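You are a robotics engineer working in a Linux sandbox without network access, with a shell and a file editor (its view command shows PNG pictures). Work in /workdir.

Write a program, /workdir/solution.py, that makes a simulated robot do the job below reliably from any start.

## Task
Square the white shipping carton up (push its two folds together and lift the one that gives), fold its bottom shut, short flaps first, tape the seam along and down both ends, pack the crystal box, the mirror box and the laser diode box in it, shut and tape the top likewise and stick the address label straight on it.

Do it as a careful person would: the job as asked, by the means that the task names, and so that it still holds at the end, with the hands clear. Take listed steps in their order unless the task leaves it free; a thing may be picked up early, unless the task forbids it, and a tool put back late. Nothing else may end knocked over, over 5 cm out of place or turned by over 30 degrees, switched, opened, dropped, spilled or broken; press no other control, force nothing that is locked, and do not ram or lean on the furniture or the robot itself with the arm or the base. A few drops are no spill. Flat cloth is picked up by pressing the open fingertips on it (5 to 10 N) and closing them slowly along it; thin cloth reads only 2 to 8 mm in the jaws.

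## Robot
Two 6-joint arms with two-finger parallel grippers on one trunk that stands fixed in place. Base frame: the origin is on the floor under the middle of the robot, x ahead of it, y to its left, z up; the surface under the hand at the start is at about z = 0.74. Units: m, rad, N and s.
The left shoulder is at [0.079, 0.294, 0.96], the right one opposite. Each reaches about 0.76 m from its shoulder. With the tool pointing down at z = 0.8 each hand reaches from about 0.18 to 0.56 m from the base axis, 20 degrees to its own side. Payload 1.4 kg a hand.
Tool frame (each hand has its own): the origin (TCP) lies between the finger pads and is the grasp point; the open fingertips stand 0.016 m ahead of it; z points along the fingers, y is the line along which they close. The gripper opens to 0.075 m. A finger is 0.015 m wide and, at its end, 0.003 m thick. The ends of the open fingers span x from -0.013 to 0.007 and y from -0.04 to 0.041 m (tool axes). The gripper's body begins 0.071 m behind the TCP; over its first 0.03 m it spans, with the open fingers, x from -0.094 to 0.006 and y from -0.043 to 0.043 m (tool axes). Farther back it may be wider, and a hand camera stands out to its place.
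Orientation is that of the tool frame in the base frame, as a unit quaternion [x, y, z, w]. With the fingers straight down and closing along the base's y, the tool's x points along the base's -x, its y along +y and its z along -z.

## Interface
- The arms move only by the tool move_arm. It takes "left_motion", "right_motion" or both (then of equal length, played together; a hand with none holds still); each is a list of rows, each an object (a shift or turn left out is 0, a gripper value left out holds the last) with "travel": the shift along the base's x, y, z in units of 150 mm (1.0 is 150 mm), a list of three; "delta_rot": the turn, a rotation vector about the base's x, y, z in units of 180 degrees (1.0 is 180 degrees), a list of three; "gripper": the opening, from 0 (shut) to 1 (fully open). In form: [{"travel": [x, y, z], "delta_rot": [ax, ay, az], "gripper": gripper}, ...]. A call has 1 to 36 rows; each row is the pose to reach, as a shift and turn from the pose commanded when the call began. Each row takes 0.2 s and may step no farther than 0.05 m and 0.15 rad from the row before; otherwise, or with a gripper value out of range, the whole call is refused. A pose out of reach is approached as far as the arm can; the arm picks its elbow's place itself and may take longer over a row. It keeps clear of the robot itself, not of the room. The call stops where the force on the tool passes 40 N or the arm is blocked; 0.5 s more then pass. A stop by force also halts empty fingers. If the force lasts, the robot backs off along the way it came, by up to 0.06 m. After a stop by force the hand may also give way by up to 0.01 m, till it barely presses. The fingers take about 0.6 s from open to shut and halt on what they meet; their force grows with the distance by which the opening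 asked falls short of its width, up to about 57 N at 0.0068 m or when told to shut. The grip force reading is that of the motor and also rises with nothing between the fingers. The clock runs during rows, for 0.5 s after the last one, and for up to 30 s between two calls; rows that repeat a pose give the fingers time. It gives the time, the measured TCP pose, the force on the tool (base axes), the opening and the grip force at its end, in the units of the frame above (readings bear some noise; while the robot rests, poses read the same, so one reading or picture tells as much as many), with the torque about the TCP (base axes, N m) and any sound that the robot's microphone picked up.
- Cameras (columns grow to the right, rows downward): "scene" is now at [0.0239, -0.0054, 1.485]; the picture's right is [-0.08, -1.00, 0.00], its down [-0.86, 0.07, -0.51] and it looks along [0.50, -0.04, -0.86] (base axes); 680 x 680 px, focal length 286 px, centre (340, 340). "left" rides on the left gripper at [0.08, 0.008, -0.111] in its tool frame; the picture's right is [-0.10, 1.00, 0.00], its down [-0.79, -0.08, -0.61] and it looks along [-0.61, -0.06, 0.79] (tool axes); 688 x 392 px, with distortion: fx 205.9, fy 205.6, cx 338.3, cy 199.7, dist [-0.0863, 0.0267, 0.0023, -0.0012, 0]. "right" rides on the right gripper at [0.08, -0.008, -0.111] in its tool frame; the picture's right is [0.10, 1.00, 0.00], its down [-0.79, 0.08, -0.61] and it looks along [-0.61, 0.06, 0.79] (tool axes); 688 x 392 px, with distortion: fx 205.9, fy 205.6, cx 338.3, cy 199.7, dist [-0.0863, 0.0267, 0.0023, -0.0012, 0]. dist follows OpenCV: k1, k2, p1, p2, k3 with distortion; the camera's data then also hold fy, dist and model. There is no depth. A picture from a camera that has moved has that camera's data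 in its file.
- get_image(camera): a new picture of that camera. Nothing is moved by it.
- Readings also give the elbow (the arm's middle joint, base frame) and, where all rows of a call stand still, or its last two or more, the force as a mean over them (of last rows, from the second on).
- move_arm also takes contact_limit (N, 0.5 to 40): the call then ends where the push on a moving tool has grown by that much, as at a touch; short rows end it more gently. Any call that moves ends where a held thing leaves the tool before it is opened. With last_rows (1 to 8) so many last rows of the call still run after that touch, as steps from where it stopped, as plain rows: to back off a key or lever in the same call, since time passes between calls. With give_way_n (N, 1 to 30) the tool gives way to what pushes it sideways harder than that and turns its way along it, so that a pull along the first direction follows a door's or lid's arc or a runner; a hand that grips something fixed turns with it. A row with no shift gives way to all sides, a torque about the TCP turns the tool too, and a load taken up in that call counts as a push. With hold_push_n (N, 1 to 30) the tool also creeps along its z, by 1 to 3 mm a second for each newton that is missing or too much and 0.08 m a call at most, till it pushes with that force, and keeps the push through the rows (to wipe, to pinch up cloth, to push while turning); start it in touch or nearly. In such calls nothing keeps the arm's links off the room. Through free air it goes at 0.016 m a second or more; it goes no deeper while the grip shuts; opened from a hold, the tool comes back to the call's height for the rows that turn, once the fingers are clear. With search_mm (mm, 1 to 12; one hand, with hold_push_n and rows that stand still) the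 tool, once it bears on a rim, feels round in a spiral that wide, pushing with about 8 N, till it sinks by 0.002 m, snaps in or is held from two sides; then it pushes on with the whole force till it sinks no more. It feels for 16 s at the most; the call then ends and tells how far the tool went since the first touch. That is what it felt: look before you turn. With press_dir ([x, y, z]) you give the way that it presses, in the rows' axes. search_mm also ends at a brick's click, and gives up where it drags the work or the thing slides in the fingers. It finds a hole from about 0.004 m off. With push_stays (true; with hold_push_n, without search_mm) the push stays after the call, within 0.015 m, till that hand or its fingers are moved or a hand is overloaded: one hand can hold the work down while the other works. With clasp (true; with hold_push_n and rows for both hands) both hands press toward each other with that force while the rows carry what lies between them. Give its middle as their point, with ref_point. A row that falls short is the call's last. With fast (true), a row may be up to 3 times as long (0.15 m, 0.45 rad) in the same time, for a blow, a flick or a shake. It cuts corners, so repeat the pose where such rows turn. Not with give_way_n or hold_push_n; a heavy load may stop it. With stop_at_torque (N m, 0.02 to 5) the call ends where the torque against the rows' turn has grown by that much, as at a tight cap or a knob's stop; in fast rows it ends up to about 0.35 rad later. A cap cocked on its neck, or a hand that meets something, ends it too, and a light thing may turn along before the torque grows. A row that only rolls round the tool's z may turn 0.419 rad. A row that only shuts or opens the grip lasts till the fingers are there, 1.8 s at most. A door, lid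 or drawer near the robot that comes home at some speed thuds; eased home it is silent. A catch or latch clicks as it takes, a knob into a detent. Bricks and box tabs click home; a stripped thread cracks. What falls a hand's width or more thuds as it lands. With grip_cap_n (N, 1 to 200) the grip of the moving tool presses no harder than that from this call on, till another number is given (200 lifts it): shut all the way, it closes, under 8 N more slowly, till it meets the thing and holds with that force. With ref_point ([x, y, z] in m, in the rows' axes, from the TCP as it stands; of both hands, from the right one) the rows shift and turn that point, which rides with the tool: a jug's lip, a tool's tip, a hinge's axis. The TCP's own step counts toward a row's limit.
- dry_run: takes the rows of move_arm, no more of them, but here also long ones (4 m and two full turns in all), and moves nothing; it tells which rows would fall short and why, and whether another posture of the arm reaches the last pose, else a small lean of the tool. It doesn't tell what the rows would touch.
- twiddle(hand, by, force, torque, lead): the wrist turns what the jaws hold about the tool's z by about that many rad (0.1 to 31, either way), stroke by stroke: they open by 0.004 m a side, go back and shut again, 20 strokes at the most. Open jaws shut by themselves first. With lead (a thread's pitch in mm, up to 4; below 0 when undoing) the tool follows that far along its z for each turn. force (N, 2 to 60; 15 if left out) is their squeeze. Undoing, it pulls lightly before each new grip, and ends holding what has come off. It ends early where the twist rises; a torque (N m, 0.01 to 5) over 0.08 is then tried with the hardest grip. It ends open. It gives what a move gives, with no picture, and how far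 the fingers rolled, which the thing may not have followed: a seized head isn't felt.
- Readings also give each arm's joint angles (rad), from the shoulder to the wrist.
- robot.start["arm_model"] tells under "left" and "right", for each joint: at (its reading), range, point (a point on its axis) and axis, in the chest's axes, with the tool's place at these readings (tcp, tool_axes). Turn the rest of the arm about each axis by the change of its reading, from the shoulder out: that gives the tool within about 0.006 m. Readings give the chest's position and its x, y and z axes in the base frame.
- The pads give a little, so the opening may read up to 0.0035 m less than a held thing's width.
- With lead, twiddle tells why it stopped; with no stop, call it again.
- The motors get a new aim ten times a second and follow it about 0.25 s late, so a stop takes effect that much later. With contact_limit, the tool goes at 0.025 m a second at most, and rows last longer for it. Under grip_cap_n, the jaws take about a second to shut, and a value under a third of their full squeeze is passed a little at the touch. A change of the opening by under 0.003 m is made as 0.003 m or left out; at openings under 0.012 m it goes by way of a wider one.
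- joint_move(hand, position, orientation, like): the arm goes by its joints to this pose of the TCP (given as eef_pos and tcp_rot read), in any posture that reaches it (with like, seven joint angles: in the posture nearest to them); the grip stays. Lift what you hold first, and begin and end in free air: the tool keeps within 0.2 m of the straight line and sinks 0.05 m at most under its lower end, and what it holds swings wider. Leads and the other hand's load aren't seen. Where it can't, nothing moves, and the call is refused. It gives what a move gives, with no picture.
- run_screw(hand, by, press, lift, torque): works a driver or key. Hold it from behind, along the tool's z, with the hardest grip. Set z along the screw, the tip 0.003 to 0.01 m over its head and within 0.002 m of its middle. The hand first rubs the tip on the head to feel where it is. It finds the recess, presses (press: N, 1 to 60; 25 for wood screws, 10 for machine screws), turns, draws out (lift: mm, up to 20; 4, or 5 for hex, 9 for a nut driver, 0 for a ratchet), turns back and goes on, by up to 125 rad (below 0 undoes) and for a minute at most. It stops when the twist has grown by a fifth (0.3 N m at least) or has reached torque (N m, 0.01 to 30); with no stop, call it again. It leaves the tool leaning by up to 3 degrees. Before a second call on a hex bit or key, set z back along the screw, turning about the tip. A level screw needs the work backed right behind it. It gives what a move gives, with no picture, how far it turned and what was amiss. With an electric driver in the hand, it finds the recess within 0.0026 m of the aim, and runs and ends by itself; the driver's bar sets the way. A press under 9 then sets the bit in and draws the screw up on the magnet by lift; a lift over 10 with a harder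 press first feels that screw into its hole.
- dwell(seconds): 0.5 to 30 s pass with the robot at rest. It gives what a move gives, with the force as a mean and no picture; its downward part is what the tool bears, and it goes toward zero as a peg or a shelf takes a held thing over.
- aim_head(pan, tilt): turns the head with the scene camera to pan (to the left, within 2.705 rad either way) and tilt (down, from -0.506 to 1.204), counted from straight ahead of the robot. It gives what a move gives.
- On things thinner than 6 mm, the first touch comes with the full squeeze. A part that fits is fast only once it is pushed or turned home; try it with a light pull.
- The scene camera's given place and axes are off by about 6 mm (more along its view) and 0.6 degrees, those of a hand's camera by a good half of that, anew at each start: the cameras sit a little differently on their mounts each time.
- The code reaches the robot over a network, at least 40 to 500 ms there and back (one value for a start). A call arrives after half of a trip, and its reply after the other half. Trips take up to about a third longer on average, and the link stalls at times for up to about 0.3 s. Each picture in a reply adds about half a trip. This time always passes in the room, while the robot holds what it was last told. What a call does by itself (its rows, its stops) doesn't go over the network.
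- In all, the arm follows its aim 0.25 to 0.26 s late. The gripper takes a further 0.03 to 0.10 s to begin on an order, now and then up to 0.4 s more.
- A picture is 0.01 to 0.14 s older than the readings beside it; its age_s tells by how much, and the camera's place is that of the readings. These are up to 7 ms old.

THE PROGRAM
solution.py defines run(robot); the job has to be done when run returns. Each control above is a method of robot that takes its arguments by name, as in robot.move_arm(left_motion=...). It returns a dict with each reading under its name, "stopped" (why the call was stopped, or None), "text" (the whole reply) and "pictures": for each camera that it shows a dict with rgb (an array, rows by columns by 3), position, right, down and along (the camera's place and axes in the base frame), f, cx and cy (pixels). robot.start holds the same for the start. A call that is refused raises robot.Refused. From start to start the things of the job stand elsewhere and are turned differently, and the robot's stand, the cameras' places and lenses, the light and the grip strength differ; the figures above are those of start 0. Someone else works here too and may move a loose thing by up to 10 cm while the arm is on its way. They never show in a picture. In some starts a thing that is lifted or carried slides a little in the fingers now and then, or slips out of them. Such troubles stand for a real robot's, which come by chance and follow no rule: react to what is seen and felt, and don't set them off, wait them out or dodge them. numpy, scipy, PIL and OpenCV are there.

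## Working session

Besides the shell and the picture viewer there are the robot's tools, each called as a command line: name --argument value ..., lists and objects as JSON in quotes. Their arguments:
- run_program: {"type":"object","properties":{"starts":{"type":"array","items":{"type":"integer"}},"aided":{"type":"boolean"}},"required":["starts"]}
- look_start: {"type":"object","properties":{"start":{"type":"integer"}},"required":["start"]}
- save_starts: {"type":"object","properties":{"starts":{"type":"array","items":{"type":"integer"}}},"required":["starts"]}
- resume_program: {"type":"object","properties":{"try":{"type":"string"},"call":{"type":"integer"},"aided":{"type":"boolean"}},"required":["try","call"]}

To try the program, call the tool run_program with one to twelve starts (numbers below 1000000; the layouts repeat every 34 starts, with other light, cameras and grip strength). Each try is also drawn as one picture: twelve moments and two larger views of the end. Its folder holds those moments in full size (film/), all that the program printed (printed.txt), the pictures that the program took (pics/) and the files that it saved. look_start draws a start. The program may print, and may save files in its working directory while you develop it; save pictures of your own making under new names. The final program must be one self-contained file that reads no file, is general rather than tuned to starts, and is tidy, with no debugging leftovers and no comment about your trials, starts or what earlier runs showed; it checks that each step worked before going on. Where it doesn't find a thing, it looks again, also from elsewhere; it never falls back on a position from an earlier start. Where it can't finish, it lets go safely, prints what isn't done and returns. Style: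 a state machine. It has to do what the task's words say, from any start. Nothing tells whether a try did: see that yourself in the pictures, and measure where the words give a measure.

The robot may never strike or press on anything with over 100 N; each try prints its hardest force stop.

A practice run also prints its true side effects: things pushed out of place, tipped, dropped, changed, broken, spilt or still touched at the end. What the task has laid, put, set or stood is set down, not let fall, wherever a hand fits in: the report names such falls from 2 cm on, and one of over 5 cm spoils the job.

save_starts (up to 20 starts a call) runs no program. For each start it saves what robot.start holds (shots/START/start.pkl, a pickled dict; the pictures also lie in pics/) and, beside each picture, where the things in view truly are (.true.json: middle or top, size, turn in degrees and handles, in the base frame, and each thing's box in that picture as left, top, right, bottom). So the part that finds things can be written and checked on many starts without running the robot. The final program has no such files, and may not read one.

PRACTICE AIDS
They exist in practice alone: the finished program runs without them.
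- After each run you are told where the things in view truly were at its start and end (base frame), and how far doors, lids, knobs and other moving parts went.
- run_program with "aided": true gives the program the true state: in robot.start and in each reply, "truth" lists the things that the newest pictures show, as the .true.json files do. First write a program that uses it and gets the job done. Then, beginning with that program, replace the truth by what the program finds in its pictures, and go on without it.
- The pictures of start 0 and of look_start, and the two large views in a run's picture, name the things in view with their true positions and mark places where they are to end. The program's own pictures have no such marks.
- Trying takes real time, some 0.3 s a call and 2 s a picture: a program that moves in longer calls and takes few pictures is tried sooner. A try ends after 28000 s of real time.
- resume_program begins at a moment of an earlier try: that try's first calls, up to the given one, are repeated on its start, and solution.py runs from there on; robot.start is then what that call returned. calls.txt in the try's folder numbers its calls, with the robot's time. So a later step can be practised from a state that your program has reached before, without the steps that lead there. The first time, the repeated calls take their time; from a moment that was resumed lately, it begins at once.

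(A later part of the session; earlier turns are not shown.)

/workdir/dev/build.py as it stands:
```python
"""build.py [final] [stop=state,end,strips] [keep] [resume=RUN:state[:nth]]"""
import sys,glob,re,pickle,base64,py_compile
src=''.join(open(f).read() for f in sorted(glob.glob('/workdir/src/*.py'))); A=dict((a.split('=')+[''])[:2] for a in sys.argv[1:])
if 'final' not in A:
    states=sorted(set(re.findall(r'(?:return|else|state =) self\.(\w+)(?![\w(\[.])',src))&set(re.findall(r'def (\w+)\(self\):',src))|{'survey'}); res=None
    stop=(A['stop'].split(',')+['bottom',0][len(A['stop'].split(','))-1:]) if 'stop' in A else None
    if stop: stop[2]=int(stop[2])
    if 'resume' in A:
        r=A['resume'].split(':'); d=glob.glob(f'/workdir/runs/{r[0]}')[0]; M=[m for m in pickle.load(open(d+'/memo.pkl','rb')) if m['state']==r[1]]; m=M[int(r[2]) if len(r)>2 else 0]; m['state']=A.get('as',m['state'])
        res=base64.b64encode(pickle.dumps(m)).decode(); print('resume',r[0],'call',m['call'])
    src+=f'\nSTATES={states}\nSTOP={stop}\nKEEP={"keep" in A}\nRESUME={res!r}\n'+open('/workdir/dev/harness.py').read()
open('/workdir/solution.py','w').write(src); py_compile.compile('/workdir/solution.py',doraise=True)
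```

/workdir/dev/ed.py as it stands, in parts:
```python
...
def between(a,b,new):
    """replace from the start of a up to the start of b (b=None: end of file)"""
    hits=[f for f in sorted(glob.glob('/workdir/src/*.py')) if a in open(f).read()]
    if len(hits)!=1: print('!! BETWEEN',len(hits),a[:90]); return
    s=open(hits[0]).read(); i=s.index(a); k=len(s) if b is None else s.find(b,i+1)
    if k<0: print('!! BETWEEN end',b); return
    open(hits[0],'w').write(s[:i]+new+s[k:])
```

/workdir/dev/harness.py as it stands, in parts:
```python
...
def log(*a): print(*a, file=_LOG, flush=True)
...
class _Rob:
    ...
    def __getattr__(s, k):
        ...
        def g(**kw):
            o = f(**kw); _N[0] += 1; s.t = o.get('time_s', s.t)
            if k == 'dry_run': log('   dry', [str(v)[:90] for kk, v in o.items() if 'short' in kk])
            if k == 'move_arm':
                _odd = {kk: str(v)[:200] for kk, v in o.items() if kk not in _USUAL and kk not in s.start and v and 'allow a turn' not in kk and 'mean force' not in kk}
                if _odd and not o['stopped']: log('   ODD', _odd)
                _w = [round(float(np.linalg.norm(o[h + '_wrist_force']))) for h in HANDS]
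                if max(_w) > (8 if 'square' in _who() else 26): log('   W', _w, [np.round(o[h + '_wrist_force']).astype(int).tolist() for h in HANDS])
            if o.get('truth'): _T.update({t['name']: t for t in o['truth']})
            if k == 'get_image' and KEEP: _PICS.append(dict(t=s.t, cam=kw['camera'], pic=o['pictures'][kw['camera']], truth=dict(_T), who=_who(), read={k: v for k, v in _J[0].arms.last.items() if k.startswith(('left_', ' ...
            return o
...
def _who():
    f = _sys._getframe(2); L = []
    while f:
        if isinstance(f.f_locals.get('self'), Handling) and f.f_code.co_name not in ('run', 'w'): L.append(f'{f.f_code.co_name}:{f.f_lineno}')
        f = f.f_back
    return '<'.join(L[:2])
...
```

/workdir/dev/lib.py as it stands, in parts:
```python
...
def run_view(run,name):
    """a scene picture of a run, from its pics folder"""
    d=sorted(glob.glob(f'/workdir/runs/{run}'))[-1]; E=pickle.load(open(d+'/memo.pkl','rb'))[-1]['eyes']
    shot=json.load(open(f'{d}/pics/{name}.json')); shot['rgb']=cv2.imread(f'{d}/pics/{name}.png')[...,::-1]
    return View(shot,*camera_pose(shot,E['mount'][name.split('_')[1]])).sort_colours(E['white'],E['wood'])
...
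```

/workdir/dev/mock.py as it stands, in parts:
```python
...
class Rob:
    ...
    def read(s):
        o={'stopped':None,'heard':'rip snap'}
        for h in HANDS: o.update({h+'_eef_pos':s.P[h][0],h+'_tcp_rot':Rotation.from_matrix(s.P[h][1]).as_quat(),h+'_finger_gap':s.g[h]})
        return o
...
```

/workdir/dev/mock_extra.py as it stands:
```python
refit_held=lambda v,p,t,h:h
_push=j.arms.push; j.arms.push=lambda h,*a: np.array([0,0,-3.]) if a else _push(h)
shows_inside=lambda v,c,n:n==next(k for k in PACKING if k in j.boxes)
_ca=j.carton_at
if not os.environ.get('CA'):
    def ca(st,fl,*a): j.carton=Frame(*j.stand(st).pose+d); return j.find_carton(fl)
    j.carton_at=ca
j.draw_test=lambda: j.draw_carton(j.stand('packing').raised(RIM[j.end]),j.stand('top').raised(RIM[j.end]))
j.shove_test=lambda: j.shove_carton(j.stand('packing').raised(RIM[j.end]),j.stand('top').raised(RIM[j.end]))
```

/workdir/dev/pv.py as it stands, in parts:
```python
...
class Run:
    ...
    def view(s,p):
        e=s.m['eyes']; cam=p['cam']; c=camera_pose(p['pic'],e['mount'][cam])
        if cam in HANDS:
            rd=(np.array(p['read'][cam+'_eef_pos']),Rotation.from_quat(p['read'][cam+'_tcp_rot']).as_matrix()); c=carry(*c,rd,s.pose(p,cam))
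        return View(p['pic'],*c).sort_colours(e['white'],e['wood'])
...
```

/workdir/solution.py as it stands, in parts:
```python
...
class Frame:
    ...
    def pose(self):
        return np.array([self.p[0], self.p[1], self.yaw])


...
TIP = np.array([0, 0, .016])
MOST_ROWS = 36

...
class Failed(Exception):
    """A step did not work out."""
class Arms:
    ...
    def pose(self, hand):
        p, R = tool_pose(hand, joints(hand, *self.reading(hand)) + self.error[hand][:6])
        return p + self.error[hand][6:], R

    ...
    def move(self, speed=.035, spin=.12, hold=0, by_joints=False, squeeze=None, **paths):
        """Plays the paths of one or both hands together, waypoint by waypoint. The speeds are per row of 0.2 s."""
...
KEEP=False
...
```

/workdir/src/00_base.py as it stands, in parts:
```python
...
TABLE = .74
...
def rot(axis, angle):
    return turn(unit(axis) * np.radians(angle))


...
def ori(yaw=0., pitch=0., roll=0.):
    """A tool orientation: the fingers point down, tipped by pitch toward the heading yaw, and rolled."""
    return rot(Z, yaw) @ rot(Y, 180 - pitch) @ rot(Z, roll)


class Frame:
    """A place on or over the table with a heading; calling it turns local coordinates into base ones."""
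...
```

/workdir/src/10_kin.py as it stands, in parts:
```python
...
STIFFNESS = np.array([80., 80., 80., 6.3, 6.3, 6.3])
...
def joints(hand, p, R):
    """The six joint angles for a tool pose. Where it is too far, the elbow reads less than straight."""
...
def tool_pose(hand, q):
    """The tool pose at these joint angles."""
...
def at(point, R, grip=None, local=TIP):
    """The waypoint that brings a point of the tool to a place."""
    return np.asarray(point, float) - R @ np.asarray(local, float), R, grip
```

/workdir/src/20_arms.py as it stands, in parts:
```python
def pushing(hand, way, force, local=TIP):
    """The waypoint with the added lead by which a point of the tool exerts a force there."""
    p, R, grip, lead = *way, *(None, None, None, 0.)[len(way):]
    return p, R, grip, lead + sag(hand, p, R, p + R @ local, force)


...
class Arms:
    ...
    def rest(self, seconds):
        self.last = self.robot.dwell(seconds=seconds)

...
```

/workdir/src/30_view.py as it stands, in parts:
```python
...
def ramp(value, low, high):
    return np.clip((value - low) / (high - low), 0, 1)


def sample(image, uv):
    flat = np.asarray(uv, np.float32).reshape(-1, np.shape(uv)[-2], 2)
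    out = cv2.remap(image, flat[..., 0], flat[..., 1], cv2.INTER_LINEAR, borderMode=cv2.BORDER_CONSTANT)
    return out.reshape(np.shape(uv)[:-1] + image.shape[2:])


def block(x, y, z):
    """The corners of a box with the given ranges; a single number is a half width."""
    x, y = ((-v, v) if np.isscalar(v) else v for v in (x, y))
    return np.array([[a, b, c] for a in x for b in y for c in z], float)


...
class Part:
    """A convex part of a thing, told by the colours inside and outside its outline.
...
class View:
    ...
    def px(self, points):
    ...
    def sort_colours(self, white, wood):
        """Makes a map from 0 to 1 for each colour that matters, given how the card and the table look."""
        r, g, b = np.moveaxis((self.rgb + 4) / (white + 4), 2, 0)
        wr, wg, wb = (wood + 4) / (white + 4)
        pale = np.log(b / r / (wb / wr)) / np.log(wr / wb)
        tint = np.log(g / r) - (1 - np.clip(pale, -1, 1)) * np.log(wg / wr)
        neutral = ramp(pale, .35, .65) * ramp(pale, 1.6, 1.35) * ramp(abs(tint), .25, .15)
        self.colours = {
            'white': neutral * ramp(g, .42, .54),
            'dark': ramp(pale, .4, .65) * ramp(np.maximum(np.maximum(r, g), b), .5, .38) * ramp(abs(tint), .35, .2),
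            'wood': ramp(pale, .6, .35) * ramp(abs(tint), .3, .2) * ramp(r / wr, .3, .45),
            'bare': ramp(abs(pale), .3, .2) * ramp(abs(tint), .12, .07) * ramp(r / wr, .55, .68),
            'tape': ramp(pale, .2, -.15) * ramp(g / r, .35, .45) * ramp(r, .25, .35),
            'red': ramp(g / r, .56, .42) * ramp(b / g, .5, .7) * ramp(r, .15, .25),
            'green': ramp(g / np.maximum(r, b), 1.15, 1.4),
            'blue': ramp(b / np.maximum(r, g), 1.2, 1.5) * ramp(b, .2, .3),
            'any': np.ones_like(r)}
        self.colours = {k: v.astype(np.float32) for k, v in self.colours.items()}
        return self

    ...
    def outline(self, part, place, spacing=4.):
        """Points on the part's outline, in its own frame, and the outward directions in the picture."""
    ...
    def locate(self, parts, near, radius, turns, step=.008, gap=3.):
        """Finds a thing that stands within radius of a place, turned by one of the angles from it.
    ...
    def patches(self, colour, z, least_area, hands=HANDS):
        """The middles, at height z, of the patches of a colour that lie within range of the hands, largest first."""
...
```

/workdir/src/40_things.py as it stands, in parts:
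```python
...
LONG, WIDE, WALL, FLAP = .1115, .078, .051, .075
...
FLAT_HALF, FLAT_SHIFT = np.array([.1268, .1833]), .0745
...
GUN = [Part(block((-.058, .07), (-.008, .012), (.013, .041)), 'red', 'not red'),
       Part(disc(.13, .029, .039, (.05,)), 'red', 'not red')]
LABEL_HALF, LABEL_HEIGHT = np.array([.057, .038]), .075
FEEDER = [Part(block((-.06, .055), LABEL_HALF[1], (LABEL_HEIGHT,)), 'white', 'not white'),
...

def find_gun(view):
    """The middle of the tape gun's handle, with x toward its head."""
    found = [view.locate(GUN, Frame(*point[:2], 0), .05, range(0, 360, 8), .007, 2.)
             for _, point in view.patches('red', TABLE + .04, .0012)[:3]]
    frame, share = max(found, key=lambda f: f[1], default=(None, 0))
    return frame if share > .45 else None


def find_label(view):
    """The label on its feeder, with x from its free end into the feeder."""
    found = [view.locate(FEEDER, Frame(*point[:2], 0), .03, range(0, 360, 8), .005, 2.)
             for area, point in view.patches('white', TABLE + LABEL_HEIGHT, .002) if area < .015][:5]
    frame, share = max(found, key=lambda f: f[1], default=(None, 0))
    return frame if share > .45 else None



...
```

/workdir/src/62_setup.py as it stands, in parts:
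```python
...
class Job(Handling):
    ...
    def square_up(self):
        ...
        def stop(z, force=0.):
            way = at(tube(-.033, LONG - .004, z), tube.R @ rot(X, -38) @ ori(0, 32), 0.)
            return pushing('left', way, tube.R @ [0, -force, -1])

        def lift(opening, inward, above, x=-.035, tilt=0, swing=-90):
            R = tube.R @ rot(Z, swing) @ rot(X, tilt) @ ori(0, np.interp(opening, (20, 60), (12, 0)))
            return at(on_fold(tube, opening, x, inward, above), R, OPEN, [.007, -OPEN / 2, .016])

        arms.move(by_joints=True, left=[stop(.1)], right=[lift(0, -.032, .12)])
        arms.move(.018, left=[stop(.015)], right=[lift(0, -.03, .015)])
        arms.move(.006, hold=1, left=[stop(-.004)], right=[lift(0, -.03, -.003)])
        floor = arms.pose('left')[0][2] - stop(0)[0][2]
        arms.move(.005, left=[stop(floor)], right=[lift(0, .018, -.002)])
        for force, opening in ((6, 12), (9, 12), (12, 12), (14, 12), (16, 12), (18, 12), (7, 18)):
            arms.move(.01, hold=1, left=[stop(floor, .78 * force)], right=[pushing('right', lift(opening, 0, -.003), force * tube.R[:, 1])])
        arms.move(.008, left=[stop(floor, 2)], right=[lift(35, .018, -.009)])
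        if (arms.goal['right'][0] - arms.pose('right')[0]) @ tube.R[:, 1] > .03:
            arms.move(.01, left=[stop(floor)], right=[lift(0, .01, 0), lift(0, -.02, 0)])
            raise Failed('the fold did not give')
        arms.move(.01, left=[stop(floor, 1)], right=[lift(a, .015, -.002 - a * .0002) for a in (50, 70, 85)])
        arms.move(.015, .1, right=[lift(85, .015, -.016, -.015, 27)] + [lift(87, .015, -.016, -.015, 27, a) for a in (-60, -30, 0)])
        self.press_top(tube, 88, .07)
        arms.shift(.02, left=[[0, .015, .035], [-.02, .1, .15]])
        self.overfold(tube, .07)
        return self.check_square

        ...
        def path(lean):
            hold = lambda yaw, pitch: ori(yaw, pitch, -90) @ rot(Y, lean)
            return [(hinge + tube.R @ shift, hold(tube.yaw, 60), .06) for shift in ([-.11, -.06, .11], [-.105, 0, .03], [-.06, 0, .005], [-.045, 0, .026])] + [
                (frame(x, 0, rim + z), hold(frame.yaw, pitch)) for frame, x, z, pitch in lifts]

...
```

```bash
cd /workdir; cat > /tmp/q.py <<'E'
import glob
exec(''.join(open(f).read() for f in sorted(glob.glob('/workdir/src/*.py'))))
tube=Frame(.414,-.169+FLAT_SHIFT+.012,.7)
for f in (0,4.7,7,9.4,10.9,12.5,14,17.5):
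    way = at(tube(-.033, LONG - .004, .002), tube.R @ rot(X, -38) @ ori(0, 32), 0.)
    p,R,g,lead=pushing('left', way, tube.R @ [0, -f, -1])
    q=joints('left',p,R); a=tool_pose('left',q+lead)
    print(f,np.round(np.degrees(q)),np.round(np.degrees(q+lead)),np.round(a[0],3), np.round(lead*STIFFNESS,1))
E
python3 /tmp/q.py
```

```text
0 [-33.  36. 140. -44.  -8. -48.] [-33.  37. 140. -42.  -8. -48.] [0.366 0.038 0.746] [0.  0.4 0.2 0.2 0.  0. ]
4.7 [-33.  36. 140. -44.  -8. -48.] [-34.  36. 139. -47. -13. -50.] [0.367 0.01  0.768] [-1.5 -0.2 -0.9 -0.3 -0.5 -0.1]
7 [-33.  36. 140. -44.  -8. -48.] [-34.  36. 139. -49. -16. -50.] [ 0.366 -0.003  0.78 ] [-2.2 -0.4 -1.4 -0.6 -0.8 -0.2]
9.4 [-33.  36. 140. -44.  -8. -48.] [-35.  36. 138. -51. -18. -51.] [ 0.364 -0.015  0.793] [-3.  -0.7 -2.  -0.8 -1.1 -0.3]
10.9 [-33.  36. 140. -44.  -8. -48.] [-35.  36. 138. -52. -20. -52.] [ 0.362 -0.023  0.801] [-3.4 -0.9 -2.3 -1.  -1.3 -0.4]
12.5 [-33.  36. 140. -44.  -8. -48.] [-36.  36. 138. -54. -22. -52.] [ 0.36  -0.03   0.809] [-4.  -1.1 -2.7 -1.1 -1.5 -0.4]
14 [-33.  36. 140. -44.  -8. -48.] [-36.  36. 137. -55. -24. -53.] [ 0.358 -0.037  0.817] [-4.4 -1.3 -3.1 -1.3 -1.7 -0.5]
17.5 [-33.  36. 140. -44.  -8. -48.] [-37.  35. 137. -59. -27. -54.] [ 0.351 -0.052  0.836] [-5.5 -1.7 -3.9 -1.7 -2.1 -0.6]
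```

```bash
cd /workdir; cp src/62_setup.py /tmp/62.bak; python3 - <<'E'
import sys; sys.path.insert(0,'dev'); from ed import *
sub("""        for force, opening in ((6, 12), (9, 12), (12, 12), (14, 12), (16, 12), (18, 12), (7, 18)):
""","""        for force, opening in ((6, 12), (9, 12), (12, 12), (14, 12), (14.5, 12), (15, 12), (15.5, 12), (16, 12), (16.5, 12), (17, 12), (18, 12), (7, 18)):
            if force > 13:
                arms.rest(1); log('    rest', arms.last['left_wrist_force'], arms.last['left_moment'], arms.last['left_joint angles'], arms.last['left_finger_gap'], arms.last['left_grip_force'])
""")
s=open('dev/harness.py').read()
s=s.replace("            if k == 'move_arm':\n","            if k == 'move_arm':\n                if o['stopped'] and 'force' in o['stopped']: log(o['text'][:1500])\n")
open('dev/harness.py','w').write(s)
E
python3 dev/build.py resume=111_start42:square_up:1 stop=check_square
```

```text
resume 111_start42 call 107
```

resume_program --try "111_start42" --call 107 --aided true

```text
start 42: the program ran to its end; ended at 199 s after 28 calls; force stops 1, the hardest at 40 N; side effects: none; picture: runs/114_start42/film.png
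truly, at the start (base frame, m): white shipping carton middle [0.451, -0.086, 0.742], turned -88.0 degrees; crystal box middle [0.419, 0.29, 0.757], turned -51.0 degrees; white shipping carton inside top [0.407, -0.088, 0.818], turned -88.0 degrees; mirror box middle [0.345, 0.068, 0.757], turned -61.0 degrees; laser diode box middle [0.363, 0.187, 0.755], turned -13.0 degrees; address label middle [0.552, 0.12, 0.815], turned -83.0 degrees; white shipping carton front bottom flap middle [0.362, -0.089, 0.742], turned to 0.0 degrees (shut 90.0, open 0.0); white shipping carton left bottom flap middle [0.365, -0.054, 0.748], turned to 0.0 degrees (shut 90.0, open 0.0); white shipping carton back bottom flap middle [0.368, -0.239, 0.751], turned to 0.0 degrees (shut 90.0, open 0.0); white shipping carton left wall middle [0.45, -0.051, 0.748], turned to 2.0 degrees (shut 90.0, open 0.0); white shipping carton back wall middle [0.457, -0.236, 0.751], turned to 178.0 degrees (shut 90.0, open 0.0); label feeder middle [0.578, 0.123, 0.777], turned -83.0 degrees; white shipping carton left top flap middle [0.535, -0.047, 0.748], turned to 0.0 degrees (shut 90.0, open 0.0); white shipping carton front top flap middle [0.54, -0.082, 0.742], turned to 0.0 degrees (shut 90.0, open 0.0); white shipping carton back top flap middle [0.546, -0.232, 0.751], turned to 0.0 degrees (shut 90.0, open 0.0)
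truly, at the end (base frame, m): white shipping carton middle [0.411, -0.119, 0.742], turned -86.0 degrees; crystal box middle [0.419, 0.29, 0.757], turned -51.0 degrees; white shipping carton inside top [0.366, -0.122, 0.818], turned -86.0 degrees; mirror box middle [0.323, 0.33, 0.757], turned -83.0 degrees; laser diode box middle [0.363, 0.187, 0.755], turned -13.0 degrees; address label middle [0.552, 0.12, 0.815], turned -83.0 degrees; red tape gun middle [0.383, -0.551, 0.769], turned -111.0 degrees; white shipping carton right bottom flap middle [0.338, -0.309, 0.746], turned to 0.5 degrees (shut 90.0, open 0.0); white shipping carton back bottom flap middle [0.332, -0.274, 0.754], turned to -0.0 degrees (shut 90.0, open 0.0); white shipping carton back wall middle [0.42, -0.268, 0.754], turned to 176.8 degrees (shut 90.0, open 0.0); white shipping carton back top flap middle [0.509, -0.262, 0.754], turned to 0.2 degrees (shut 90.0, open 0.0); white shipping carton front bottom flap middle [0.322, -0.124, 0.742], turned to 1.0 degrees (shut 90.0, open 0.0); label feeder middle [0.578, 0.123, 0.777], turned -83.0 degrees
truly, parts that move: white shipping carton front bottom flap turns from 90 (shut) to 0 (open) degrees: 0 at the start, 0 to 1.7 on the way, 1 at the end; white shipping carton left bottom flap turns from 90 (shut) to 0 (open) degrees: 0 at the start, -0.6 to 0.4 on the way, -0.6 at the end; white shipping carton back bottom flap turns from 90 (shut) to 0 (open) degrees: 0 at the start, 0 to 0 on the way, -0 at the end; white shipping carton left wall turns from 90 (shut) to 0 (open) degrees: 2 at the start, 2 to 18 on the way, 3.2 at the end; white shipping carton back wall turns from 90 (shut) to 0 (open) degrees: 178 at the start, 162 to 178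 on the way, 176.8 at the end; white shipping carton left top flap turns from 90 (shut) to 0 (open) degrees: 0 at the start, 0 to 0.1 on the way, 0.1 at the end; white shipping carton front top flap turns from 90 (shut) to 0 (open) degrees: 0 at the start, 0 to 0.3 on the way, 0.2 at the end; white shipping carton back top flap turns from 90 (shut) to 0 (open) degrees: 0 at the start, 0 to 0.2 on the way, 0.2 at the end
square_up: the arm was stopped (stopped in row 2 (left hand): the force on the tool passed its limit at 40 N (the readings are from after the stop); the commanded pose is now the measured one)
The job is at its end.
```

```bash
cd /workdir; sed -E 's/ +/ /g; s/square_up//; s/ (g0|g75|m[0-9]+)//g' runs/114*/log.txt | cut -c1-330 | sed -n '13,/^!!/p' | head -60
```

```text
 115 [169] :1178 l e[-4,1,3] a2 F[3,-15,-6] LAG62 r e[4,8,7] a4 F[0,12,-3] LAG75 | C[0.416, -0.082, 0.743] y-89 t1 w16
 rest [-1.2, 14.9, 3.9] [0.22, 0.04, 0.03] [0.564, 0.628, 0.0, 2.468, -0.822, 1.382, 0.871] 0.0 43.7
 W [19, 19] [[-4, 18, 5], [2, -19, 3]]
 117 [172] :1178 l e[-3,1,3] a2 F[3,-16,-6] LAG73 r e[4,9,9] a4 F[0,14,-5] LAG86 | C[0.417, -0.082, 0.743] y-89 t1 w17
 rest [-2.3, 18.1, 4.6] [0.29, 0.02, 0.04] [0.56, 0.632, 0.0, 2.471, -0.836, 1.377, 0.873] 0.0 43.8
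 W [18, 19] [[-2, 17, 4], [-1, -19, 4]]
 119 [174] :1178 l e[-4,1,3] a2 F[3,-17,-6] LAG76 r e[4,9,10] a5 F[0,14,-5] LAG90 | C[0.417, -0.082, 0.743] y-89 t1 w17
 rest [-1.2, 17.8, 3.8] [0.25, 0.0, 0.07] [0.562, 0.632, 0.0, 2.471, -0.834, 1.377, 0.873] 0.0 43.0
 W [19, 20] [[-3, 18, 3], [2, -20, 4]]
 121 [177] :1178 l e[-4,1,3] a3 F[3,-17,-6] LAG78 r e[4,10,10] a5 F[0,15,-5] LAG92 | C[0.417, -0.082, 0.743] y-89 t2 w17
 rest [-3.0, 18.3, 3.4] [0.24, -0.06, 0.09] [0.56, 0.632, 0.0, 2.471, -0.834, 1.374, 0.873] 0.0 43.9
 W [20, 20] [[-4, 19, 5], [0, -20, 4]]
 123 [179] :1178 l e[-3,1,3] a3 F[3,-17,-6] LAG81 r e[5,10,11] a5 F[0,15,-6] LAG95 | C[0.417, -0.082, 0.743] y-89 t2 w18
 rest [-1.7, 18.5, 4.1] [0.28, -0.02, 0.1] [0.559, 0.634, 0.0, 2.471, -0.838, 1.368, 0.873] 0.0 43.2
 W [21, 22] [[-4, 21, 4], [1, -21, 5]]
 125 [182] :1178 l e[-3,1,3] a3 F[3,-18,-6] LAG84 r e[5,11,12] a5 F[1,16,-6] LAG98 | C[0.417, -0.082, 0.743] y-89 t2 w18
 rest [-3.1, 19.2, 4.1] [0.2, -0.03, 0.06] [0.559, 0.634, 0.0, 2.471, -0.836, 1.368, 0.873] 0.0 44.3
time_s: 185.0
left_eef_pos: [0.3679, 0.0233, 0.7634]
left_tcp_rot: [-0.092, 0.894, -0.352, 0.261]
left_wrist_force: [0.9, 0.2, 0.3]
left_moment: [-0.25, 0.03, -0.08]
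left_finger_gap: 0.0
left_grip_force: 43.5
left_joint angles: [0.571, 0.635, 0.0, 2.461, -0.843, 1.365, 0.871]
left_elbow: [0.2089, 0.2051, 1.1719]
right_eef_pos: [0.4285, -0.3433, 0.799]
right_tcp_rot: [0.695, 0.713, -0.041, 0.081]
right_wrist_force: [-1.0, 0.8, 0.0]
right_moment: [-0.12, -0.06, 0.02]
right_finger_gap: 0.075
right_grip_force: 0.0
right_joint angles: [-0.161, 0.524, 0.0, 1.899, 0.634, 1.73, 1.377]
right_elbow: [0.21, -0.3239, 1.1889]
left joints allow a turn about the tool's z of: [2.967, -1.047]
right joints allow a turn about the tool's z of: [0.524, -3.665]
chest position: [0.0, 0.0001, 0.9602]
chest axes: [[1.0, -0.0001, -0.0001], [0.0001, 1.0, -0.0002], [0.0001, 0.0002, 1.0]]
head pan, tilt: [-0.199, 1.101]
stops so far: 2, the hardest at 40 N
stopped in row 2 (left hand): the force on the tool passed its limit at 40 N (the readings are from after the stop); the commanded pose is now the measured one
 127 [185] :1178 l e[0,0,0] a0 F[0,0,0] r e[0,0,0] a0 F[0,0,0] stopped in row 2 (left hand): the force on the tool passed its limit at 40 N (the readings are from after the stop); the commanded pose is now the measured one | C[0.411, -0.119, 0.742] y-86 t0 w3
!!  Failed('the arm was stopped (stopped in row 2 (left hand): the force on the tool passed its limit at 40 N (the readings are from after the stop); the commanded pose is now the measured one)')
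```

```bash
cd /workdir; cp /tmp/62.bak src/62_setup.py; python3 - <<'E'
import sys; sys.path.insert(0,'dev'); from ed import *
between("        arms.move(.005, left=[stop(floor)], right=[lift(0, .018, -.002)])","        arms.move(.01, left=[stop(floor, 1)], right=[lift(a, .015","""        for most in (10, 13, 16, 18):
            arms.move(.005, left=[stop(floor)], right=[lift(0, .018, -.002)])
            for force, opening in ((6, 12), (most, 12), (7, 18)):
                arms.move(.01, hold=1, left=[stop(floor, .78 * force)], right=[pushing('right', lift(opening, 0, -.003), force * tube.R[:, 1])])
            arms.move(.008, left=[stop(floor, 2)], right=[lift(35, .018, -.009)])
            if (arms.goal['right'][0] - arms.pose('right')[0]) @ tube.R[:, 1] < .03:
                break
        else:
            arms.move(.01, left=[stop(floor)], right=[lift(0, .01, 0), lift(0, -.02, 0)])
            raise Failed('the fold did not give')
""")
s=open('dev/harness.py').read()
s=s.replace("                if o['stopped'] and 'force' in o['stopped']: log(o['text'][:1500])\n","").replace("(8 if 'square' in _who() else 26)","26")
s=s.replace("            if k == 'get_image' and KEEP","""            if k == 'move_arm' and MOST_ROWS < 36 and 'red tape gun' in _T:
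                p, R = np.array(o['right_eef_pos']), Rotation.from_quat(o['right_tcp_rot']).as_matrix(); t = _T['red tape gun']
                log('     H', round(s.t, 1), np.round(p, 3), np.round(R.T @ (np.array(t['centre']) - p) * 1e3), t['centre'], t.get('tilt'), o['right_finger_gap'], o['right_grip_force'], o.get('heard', ''))
            if k == 'get_image' and KEEP""")
open('dev/harness.py','w').write(s)
E
sed -n '/for most in/,+13p' src/62_setup.py | tail -4; python3 dev/build.py resume=111_start126:tape:3 stop=check_tape,top; sed -i 's/^MOST_ROWS = 36/MOST_ROWS = 3/' solution.py
```

```text
        arms.move(.01, left=[stop(floor, 1)], right=[lift(a, .015, -.002 - a * .0002) for a in (50, 70, 85)])
        arms.move(.015, .1, right=[lift(85, .015, -.016, -.015, 27)] + [lift(87, .015, -.016, -.015, 27, a) for a in (-60, -30, 0)])
        self.press_top(tube, 88, .07)
        arms.shift(.02, left=[[0, .015, .035], [-.02, .1, .15]])
resume 111_start126 call 537
```

resume_program --try "111_start126" --call 537 --aided true

```text
start 126: the program ran to its end; ended at 1113 s after 51 calls; force stops 0; side effects: none; picture: runs/115_start126/film.png
truly, at the start (base frame, m): white shipping carton middle [0.319, 0.002, 0.742], turned -69.0 degrees; crystal box middle [0.339, 0.307, 0.757], turned 72.0 degrees; white shipping carton inside top [0.277, -0.013, 0.818], turned -69.0 degrees; mirror box middle [0.391, 0.2, 0.757], turned -175.0 degrees; laser diode box middle [0.228, 0.179, 0.755], turned 152.0 degrees; address label middle [0.49, 0.161, 0.815], turned -76.0 degrees; white shipping carton left bottom flap middle [0.227, 0.005, 0.748], turned to 0.0 degrees (shut 90.0, open 0.0); white shipping carton left wall middle [0.307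, 0.035, 0.748], turned to 2.0 degrees (shut 90.0, open 0.0); white shipping carton front bottom flap middle [0.236, -0.029, 0.742], turned to 0.0 degrees (shut 90.0, open 0.0); white shipping carton left top flap middle [0.386, 0.065, 0.748], turned to 0.0 degrees (shut 90.0, open 0.0); white shipping carton back bottom flap middle [0.289, -0.169, 0.751], turned to 0.0 degrees (shut 90.0, open 0.0); white shipping carton back wall middle [0.372, -0.138, 0.751], turned to 178.0 degrees (shut 90.0, open 0.0); white shipping carton front top flap middle [0.402, 0.034, 0.742], turned to 0.0 degrees (shut 90.0, open 0.0); white shipping carton back top flap middle [0.455, -0.107, 0.751], turned to 0.0 degrees (shut 90.0, open 0.0); label feeder middle [0.516, 0.167, 0.777], turned -76.0 degrees
truly, at the end (base frame, m): white shipping carton middle [0.514, -0.149, 0.792], turned -95.0 degrees; crystal box middle [0.404, -0.169, 0.764], turned 173.0 degrees; white shipping carton inside top [0.438, -0.142, 0.748], turned -95.0 degrees; mirror box middle [0.451, -0.082, 0.765], turned -96.0 degrees; laser diode box middle [0.461, -0.148, 0.76], turned 177.0 degrees; address label middle [0.49, 0.161, 0.815], turned -76.0 degrees; red tape gun middle [0.385, -0.557, 0.767], turned 129.0 degrees; white shipping carton right wall middle [0.428, -0.252, 0.792], turned to 90.9 degrees (shut 90.0, open 0.0); white shipping carton right top flap middle [0.432, -0.214, 0.839], turned to 89.9 degrees (shut 90.0, open 0.0); label feeder middle [0.516, 0.167, 0.777], turned -76.0 degrees; white shipping carton back top flap middle [0.4, -0.136, 0.843], turned to 90.2 degrees (shut 90.0, open 0.0); white shipping carton back wall middle [0.362, -0.133, 0.792], turned to 89.1 degrees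 (shut 90.0, open 0.0); white shipping carton left wall middle [0.448, -0.029, 0.792], turned to 90.9 degrees (shut 90.0, open 0.0)
truly, parts that move: white shipping carton left bottom flap turns from 90 (shut) to 0 (open) degrees: 0 at the start, -0.9 to 94.1 on the way, 89.7 at the end; white shipping carton left wall turns from 90 (shut) to 0 (open) degrees: 2 at the start, 2 to 135 on the way, 90.9 at the end; white shipping carton front bottom flap turns from 90 (shut) to 0 (open) degrees: 0 at the start, -1.2 to 90.3 on the way, 90 at the end; white shipping carton left top flap turns from 90 (shut) to 0 (open) degrees: 0 at the start, 0 to 96.2 on the way, 89.9 at the end; white shipping carton back bottom flap turns from 90 (shut) to 0 (open) degrees: 0 at the start, -22.2 to 90.3 on the way, 90 at the end; white shipping carton back wall turns from 90 (shut) to 0 (open) degrees: 178 at the start, 45 to 178 on the way, 89.1 at the end; white shipping carton front top flap turns from 90 (shut) to 0 (open) degrees: 0 at the start, -10.5 to 90.3 on the way, 90.2 at the end; white shipping carton back top flap turns from 90 (shut) to 0 (open) degrees: 0 at the start, -20.9 to 90.3 on the way, 90.2 at the end
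tape: the arm was stopped (stopped in row 3 (right hand): the held thing left the tool; the commanded pose is now the measured one)
The job is at its end.
```

```bash
cd /workdir; sed -E 's/ +/ /g; s/\|.*//' runs/115*/log.txt | sed -n '/take:840/,$p' | grep "^ H\|!!\|tape:139[35]" | cut -c1-150 | head -20
```

```text
 H 1079.7 [ 0.386 -0.473 0.79 ] [ 76. -13. 39.] [0.372, -0.558, 0.781] 1 0.0219 52.9 
 H 1080.6 [ 0.389 -0.478 0.802] [ 75. -12. 39.] [0.374, -0.562, 0.795] 1 0.0219 53.2 
 H 1082.1 [ 0.391 -0.478 0.875] [ 75. -13. 40.] [0.378, -0.563, 0.867] 1 0.0219 52.6 
 H 1083.3 [ 0.4 -0.477 0.934] [ 76. -11. 40.] [0.383, -0.561, 0.92] 3 0.0219 53.0 
 H 1084.6 [ 0.419 -0.472 0.97 ] [77. -4. 42.] [0.391, -0.545, 0.931] 19 0.0219 53.2 
 H 1085.8 [ 0.436 -0.468 1.006] [80. 2. 43.] [0.402, -0.526, 0.945] 34 0.0219 52.5 
 H 1087.0 [ 0.452 -0.464 1.042] [85. 5. 46.] [0.421, -0.504, 0.96] 49 0.0219 52.7 
 H 1088.3 [ 0.448 -0.456 1.066] [91. 7. 45.] [0.42, -0.477, 0.971] 60 0.0219 53.2 
 H 1089.5 [ 0.435 -0.443 1.087] [99. 6. 45.] [0.416, -0.448, 0.98] 71 0.0219 53.4 
 H 1091.4 [ 0.426 -0.427 1.134] [149. -24. 39.] [0.416, -0.448, 0.98] 71 0.0 41.0 thud
!! tape Failed('the arm was stopped (stopped in row 3 (right hand): the held thing left the tool; the commanded pose is now the measured one)')
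 H 1092.3 [ 0.426 -0.427 1.134] [149. -24. 39.] [0.416, -0.448, 0.98] 71 0.0 40.9 
 H 1093.7 [ 0.426 -0.427 1.134] [149. -24. 39.] [0.416, -0.448, 0.98] 71 0.0119 0.0 
 H 1095.0 [ 0.4 -0.434 1.164] [168. -22. 76.] [0.416, -0.448, 0.98] 71 0.0119 0.0 
 H 1096.2 [ 0.389 -0.436 1.205] [203. -21. 98.] [0.416, -0.448, 0.98] 71 0.0119 0.0 
 H 1097.0 [ 0.388 -0.436 1.22 ] [217. -20. 105.] [0.416, -0.448, 0.98] 71 0.0119 0.0 
 H 1098.3 [ 0.358 -0.48 1.144] [105. 19. 141.] [0.416, -0.448, 0.98] 71 0.0119 0.0 
 H 1099.5 [ 0.304 -0.503 1.074] [ -1. 85. 131.] [0.416, -0.448, 0.98] 71 0.0119 0.0 
 H 1100.9 [ 0.235 -0.507 1.024] [-85. 158. 76.] [0.416, -0.448, 0.98] 71 0.0119 0.0 
 H 1101.9 [ 0.211 -0.504 1.012] [-107. 180. 49.] [0.416, -0.448, 0.98] 71 0.0119 0.0 
```

```bash
cd /workdir; cat dev/lib.py; cat > /tmp/g.py <<'E'
import sys; sys.path.insert(0,'/workdir/dev')
from lib import *
out=[]
for name in ('627_scene','633_right','637_right'):
    v=run_view('111_start126',name)
    g=Frame(.344,-.577,124)
    xs,ys=np.meshgrid(np.arange(-.19,.19,.00065),np.arange(.1,-.1,-.00065))
    im=sample(v.rgb,v.px(g(np.stack([xs,ys,0*xs+.054],-1)))).astype(np.uint8).copy()
    for x in np.arange(-.15,.16,.05): cv2.line(im,(int((x+.19)/.00065),0),(int((x+.19)/.00065),400),(0,0,255),1)
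    for y in np.arange(-.05,.06,.05): cv2.line(im,(0,int((.1-y)/.00065)),(700,int((.1-y)/.00065)),(0,0,255),1)
    out.append(im)
cv2.imwrite('/tmp/a.png',np.vstack(out)[...,::-1])
E
python3 /tmp/g.py
```

```text
import glob,sys,pickle
exec(''.join(open(f).read() for f in sorted(glob.glob('/workdir/src/[0-5]*.py'))))
log=lambda *a:None
def views(run,cam='scene'):
    d=sorted(glob.glob(f'/workdir/runs/{run}'))[-1]; M=pickle.load(open(d+'/memo.pkl','rb'))[-1]; E=M['eyes']
    for i,p in enumerate(pickle.load(open(d+'/pics.pkl','rb'))):
        if p['cam']!=cam or p['who'].startswith('survey') or '<survey' in p['who']: continue
        P,R=camera_pose(p['pic'],E['mount'][cam])
        if cam!='scene':
            rd=np.array(p['read'][cam+'_eef_pos']),Rotation.from_quat(p['read'][cam+'_tcp_rot']).as_matrix(); e=M['arms']['error'][cam]
            a,b=tool_pose(cam,joints(cam,*rd)+e[:6]); p['tool']=(a+e[6:],b); P,R=carry(P,R,rd,p['tool'])
        yield i,View(p['pic'],P,R).sort_colours(E['white'],E['wood']),p
import json,re
def run_view(run,name):
    """a scene picture of a run, from its pics folder"""
    d=sorted(glob.glob(f'/workdir/runs/{run}'))[-1]; E=pickle.load(open(d+'/memo.pkl','rb'))[-1]['eyes']
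    shot=json.load(open(f'{d}/pics/{name}.json')); shot['rgb']=cv2.imread(f'{d}/pics/{name}.png')[...,::-1]
    return View(shot,*camera_pose(shot,E['mount'][name.split('_')[1]])).sort_colours(E['white'],E['wood'])
def job_of(run,k=1):
    d=sorted(glob.glob(f'/workdir/runs/{run}'))[-1]; return pickle.load(open(d+'/memo.pkl','rb'))[k]['job']
```

View /tmp/a.png

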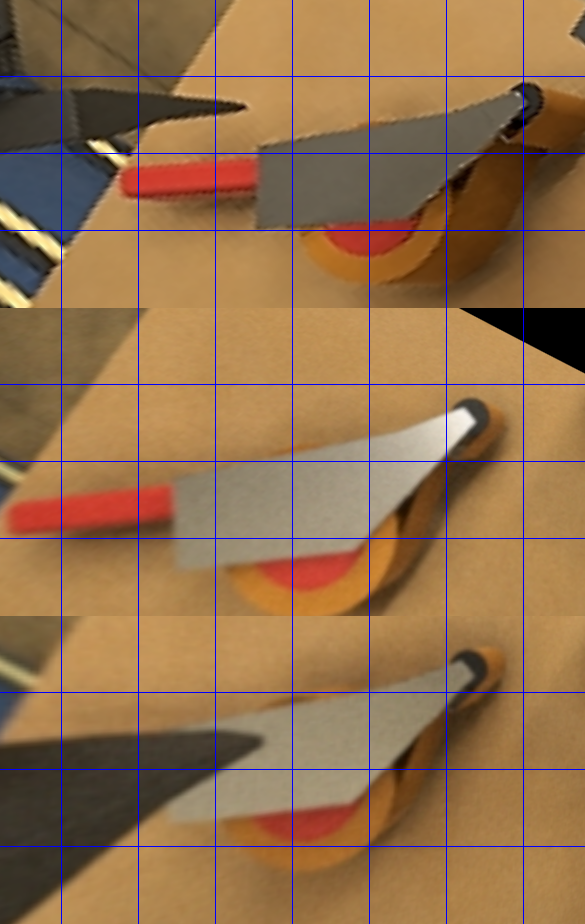

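```bash
cd /workdir; cat dev/mock.py | head -50; python3 - <<'E'
import sys; sys.path.insert(0,'dev'); from ed import *
sub("""            'white': neutral * ramp(g, .42, .54),
""","""            'white': neutral * ramp(g, .42, .54),
            'grey': neutral,
""")
sub("LABEL_HALF, LABEL_HEIGHT =","""OVERTURNED_GUN = [Part(block((-.058, .058), (-.012, .008), (.015, .043)), 'red', 'not red'),
                  Part(np.array([[.058, .012, .055], [.058, -.04, .055], [.155, -.04, .055], [.232, .035, .055]]), 'grey', 'not grey')]
LABEL_HALF, LABEL_HEIGHT =""")
between("def find_gun(view):","def find_label","""def find_gun(view):
    \"\"\"The middle of the tape gun's handle, with x toward its head, and the parts that it shows.\"\"\"
    for parts in (GUN, OVERTURNED_GUN):
        found = [view.locate(parts, Frame(*point[:2], 0), .05, range(0, 360, 8), .007, 2.)
                 for _, point in view.patches('red', TABLE + .04, .0012)[:3]]
        frame, share = max(found, key=lambda f: f[1], default=(None, 0))
        if share > .45:
            return frame, parts
    return None


""")
E
cat > /tmp/g.py <<'E'
import sys; sys.path.insert(0,'/workdir/dev')
from lib import *
out=[]
def both(v):
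    r=[]
    for parts in (GUN, OVERTURNED_GUN):
        found = [view.locate(parts, Frame(*point[:2], 0), .05, range(0, 360, 8), .007, 2.) for view in [v] for _, point in view.patches('red', TABLE + .04, .0012)[:3]]
        r.append(max(found, key=lambda f: f[1], default=(None, 0)))
    return r
for run,name in (('111_start126','627_scene'),('111_start126','622_scene'),('111_start126','632_scene'),('111_start126','636_scene'),('111_start126','003_scene'),('111_start44','003_scene'),('111_start47','695_scene')):
    try: v=run_view(run,name)
    except Exception as e: print(e); continue
    r=both(v); print(name,[(None if f is None else np.round(f.pose,3),round(s,2)) for f,s in r])
    f=r[1][0]; im=cv2.resize(v.rgb,None,fx=4,fy=4,interpolation=cv2.INTER_CUBIC).clip(0,255).astype(np.uint8)
    for part in OVERTURNED_GUN:
        for q in v.px(f(v.outline(part,f)[0])): cv2.circle(im,tuple(((q+.5)*4).astype(int)),1,(0,0,255),-1)
    c=((v.px(f(.08,0,.03))+.5)*4).astype(int); out.append(im[c[1]-220:c[1]+220,c[0]-200:c[0]+200])
cv2.imwrite('/tmp/a.png',np.hstack(out[:3])[...,::-1])
E
python3 /tmp/g.py
```

```text
"""kinematic check of states: mock.py state[,state..] [end] [dx dy dyaw]"""
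import glob,sys
exec(''.join(open(f).read() for f in sorted(glob.glob('/workdir/src/[0-9]*.py'))))
def hand_points(g):
    P=[]
    for z in np.linspace(.016,-.071,9):
        t=np.interp(-z,[-.016,.02,.055,.071],[.003,.0095,.027,.027]); f=np.interp(-z,[-.016,.02,.071],[-.01,-.042,-.094])
        P+=[[x,s*(g/2+y),z] for x in np.linspace(f,.006,5) for s in (1,-1) for y in (0,t)]
    P+=[[x,y,z] for x in np.linspace(-.094,.006,6) for y in np.linspace(-.043,.043,5) for z in (-.071,-.1)]
    P+=[[-.044+.043*cos(a),.043*sin(a),z] for a in range(0,360,30) for z in np.arange(-.2,-.1,.02)]
    P+=[[x,y,z] for x in np.linspace(0,.095,6) for y in (-.02,.02) for z in (-.1,-.13)]
    return np.array(P)
def arm_points(h,p,R,g):
    q=joints(h,p,R); A=turn(q[0]*Z); fore=q[1]+q[2]-ELBOW_SET; el=shoulder(h)+A@[.02+UPPER_ARM*np.sin(q[1]),0,UPPER_ARM*np.cos(q[1])]; w=el+A@[FOREARM*np.sin(fore),0,FOREARM*np.cos(fore)]; c=p-R@WRIST_TO_TCP
    B=[a+t*(b-a)+.035*d for a,b in ((el,w),(w,c)) for t in np.linspace(0,1,6) for d in np.r_[np.eye(3),-np.eye(3)]]
    if h=='right' and g==0 and HELD[0]: B=np.r_[B,p+(j.held[0]+GP@j.held[1].T)@R.T]
    return np.r_[p+hand_points(g)@R.T,B]
HELD=[0]; GP=np.r_[disc(.13,.029,.0525,(.005,.053)),disc(.2345,-.0325,.0125,(.005,.053)),block((-.058,.07),.011,(.013,.041))]
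log=lambda *a:None
_tg,_lg=Job.take_gun,Job.let_go
def tg(s,*a): HELD[0]=0; o=_tg(s,*a); HELD[0]=1; return o
def lg(s,*a): HELD[0]=0; _lg(s,*a)
Job.take_gun,Job.let_go=tg,lg
def dist(P,f,c):
    L=f.local(P); d=np.maximum(c.min(0)-L,L-c.max(0)); return np.where(d.max(1)>0,np.linalg.norm(np.maximum(d,0),axis=1),d.max(1))
class Rob:
    Refused=KeyError
    def __init__(s):
        s.P={h:HOME[h] for h in HANDS}; s.g={h:OPEN for h in HANDS}; s.start=s.read(); s.rows=[]
    def read(s):
        o={'stopped':None,'heard':'rip snap'}
        for h in HANDS: o.update({h+'_eef_pos':s.P[h][0],h+'_tcp_rot':Rotation.from_matrix(s.P[h][1]).as_quat(),h+'_finger_gap':s.g[h]})
        return o
    def dry_run(s,**k): return {}
    def dwell(s,**k): return s.read()
    def move_arm(s,**k):
        P0=dict(s.P)
        for i in range(max(len(k.get(h+'_motion',[])) for h in HANDS)):
            for h in HANDS:
                if h+'_motion' in k:
                    r=k[h+'_motion'][i]; s.P[h]=(P0[h][0]+.15*np.array(r['travel']),turn(np.pi*np.array(r['delta_rot']))@P0[h][1]); s.g[h]=r.get('gripper',s.g[h]/OPEN)*OPEN
            s.rows.append((dict(s.P),dict(s.g)))
        return s.read()
A=sys.argv; R_=Rob(); j=Job(R_); j.end=A[2] if len(A)>2 else 'bottom'; d=[float(v) for v in A[3:6]] or [0,0,0]
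here=Frame(j.spot.p[0]+d[0],j.spot.p[1]+d[1],d[2]); j.carton=here; j.label=Frame(.45,.225,1); j.gun=j.gun_place=j.gun_home=Frame(.4,-.46,-110)
j.boxes={n:Frame(.3+.1*i,.3,0) for i,n in enumerate(BOXES)}
import os
if os.environ.get('SET'): exec(os.environ['SET'])
if not os.environ.get('LEAD'): sag_=sag; pushing=lambda h,w,*a:w
SOL={}; OUT=[]; JN={}
627_scene [(array([  0.435,  -0.677, 127.315]), np.float64(0.22)), (array([  0.4  ,  -0.637, 127.82 ]), np.float64(0.61))]
622_scene [(array([  0.43 ,  -0.666, 307.495]), np.float64(0.22)), (array([  0.404,  -0.632, 127.705]), np.float64(0.67))]
632_scene [(None, 0), (None, 0)]Traceback (most recent call last):
  File "/tmp/g.py", line 16, in <module>
    for q in v.px(f(v.outline(part,f)[0])): cv2.circle(im,tuple(((q+.5)*4).astype(int)),1,(0,0,255),-1)
                    ~~~~~~~~~^^^^^^^^
  File "<string>", line 439, in outline
TypeError: 'NoneType' object is not callable
```

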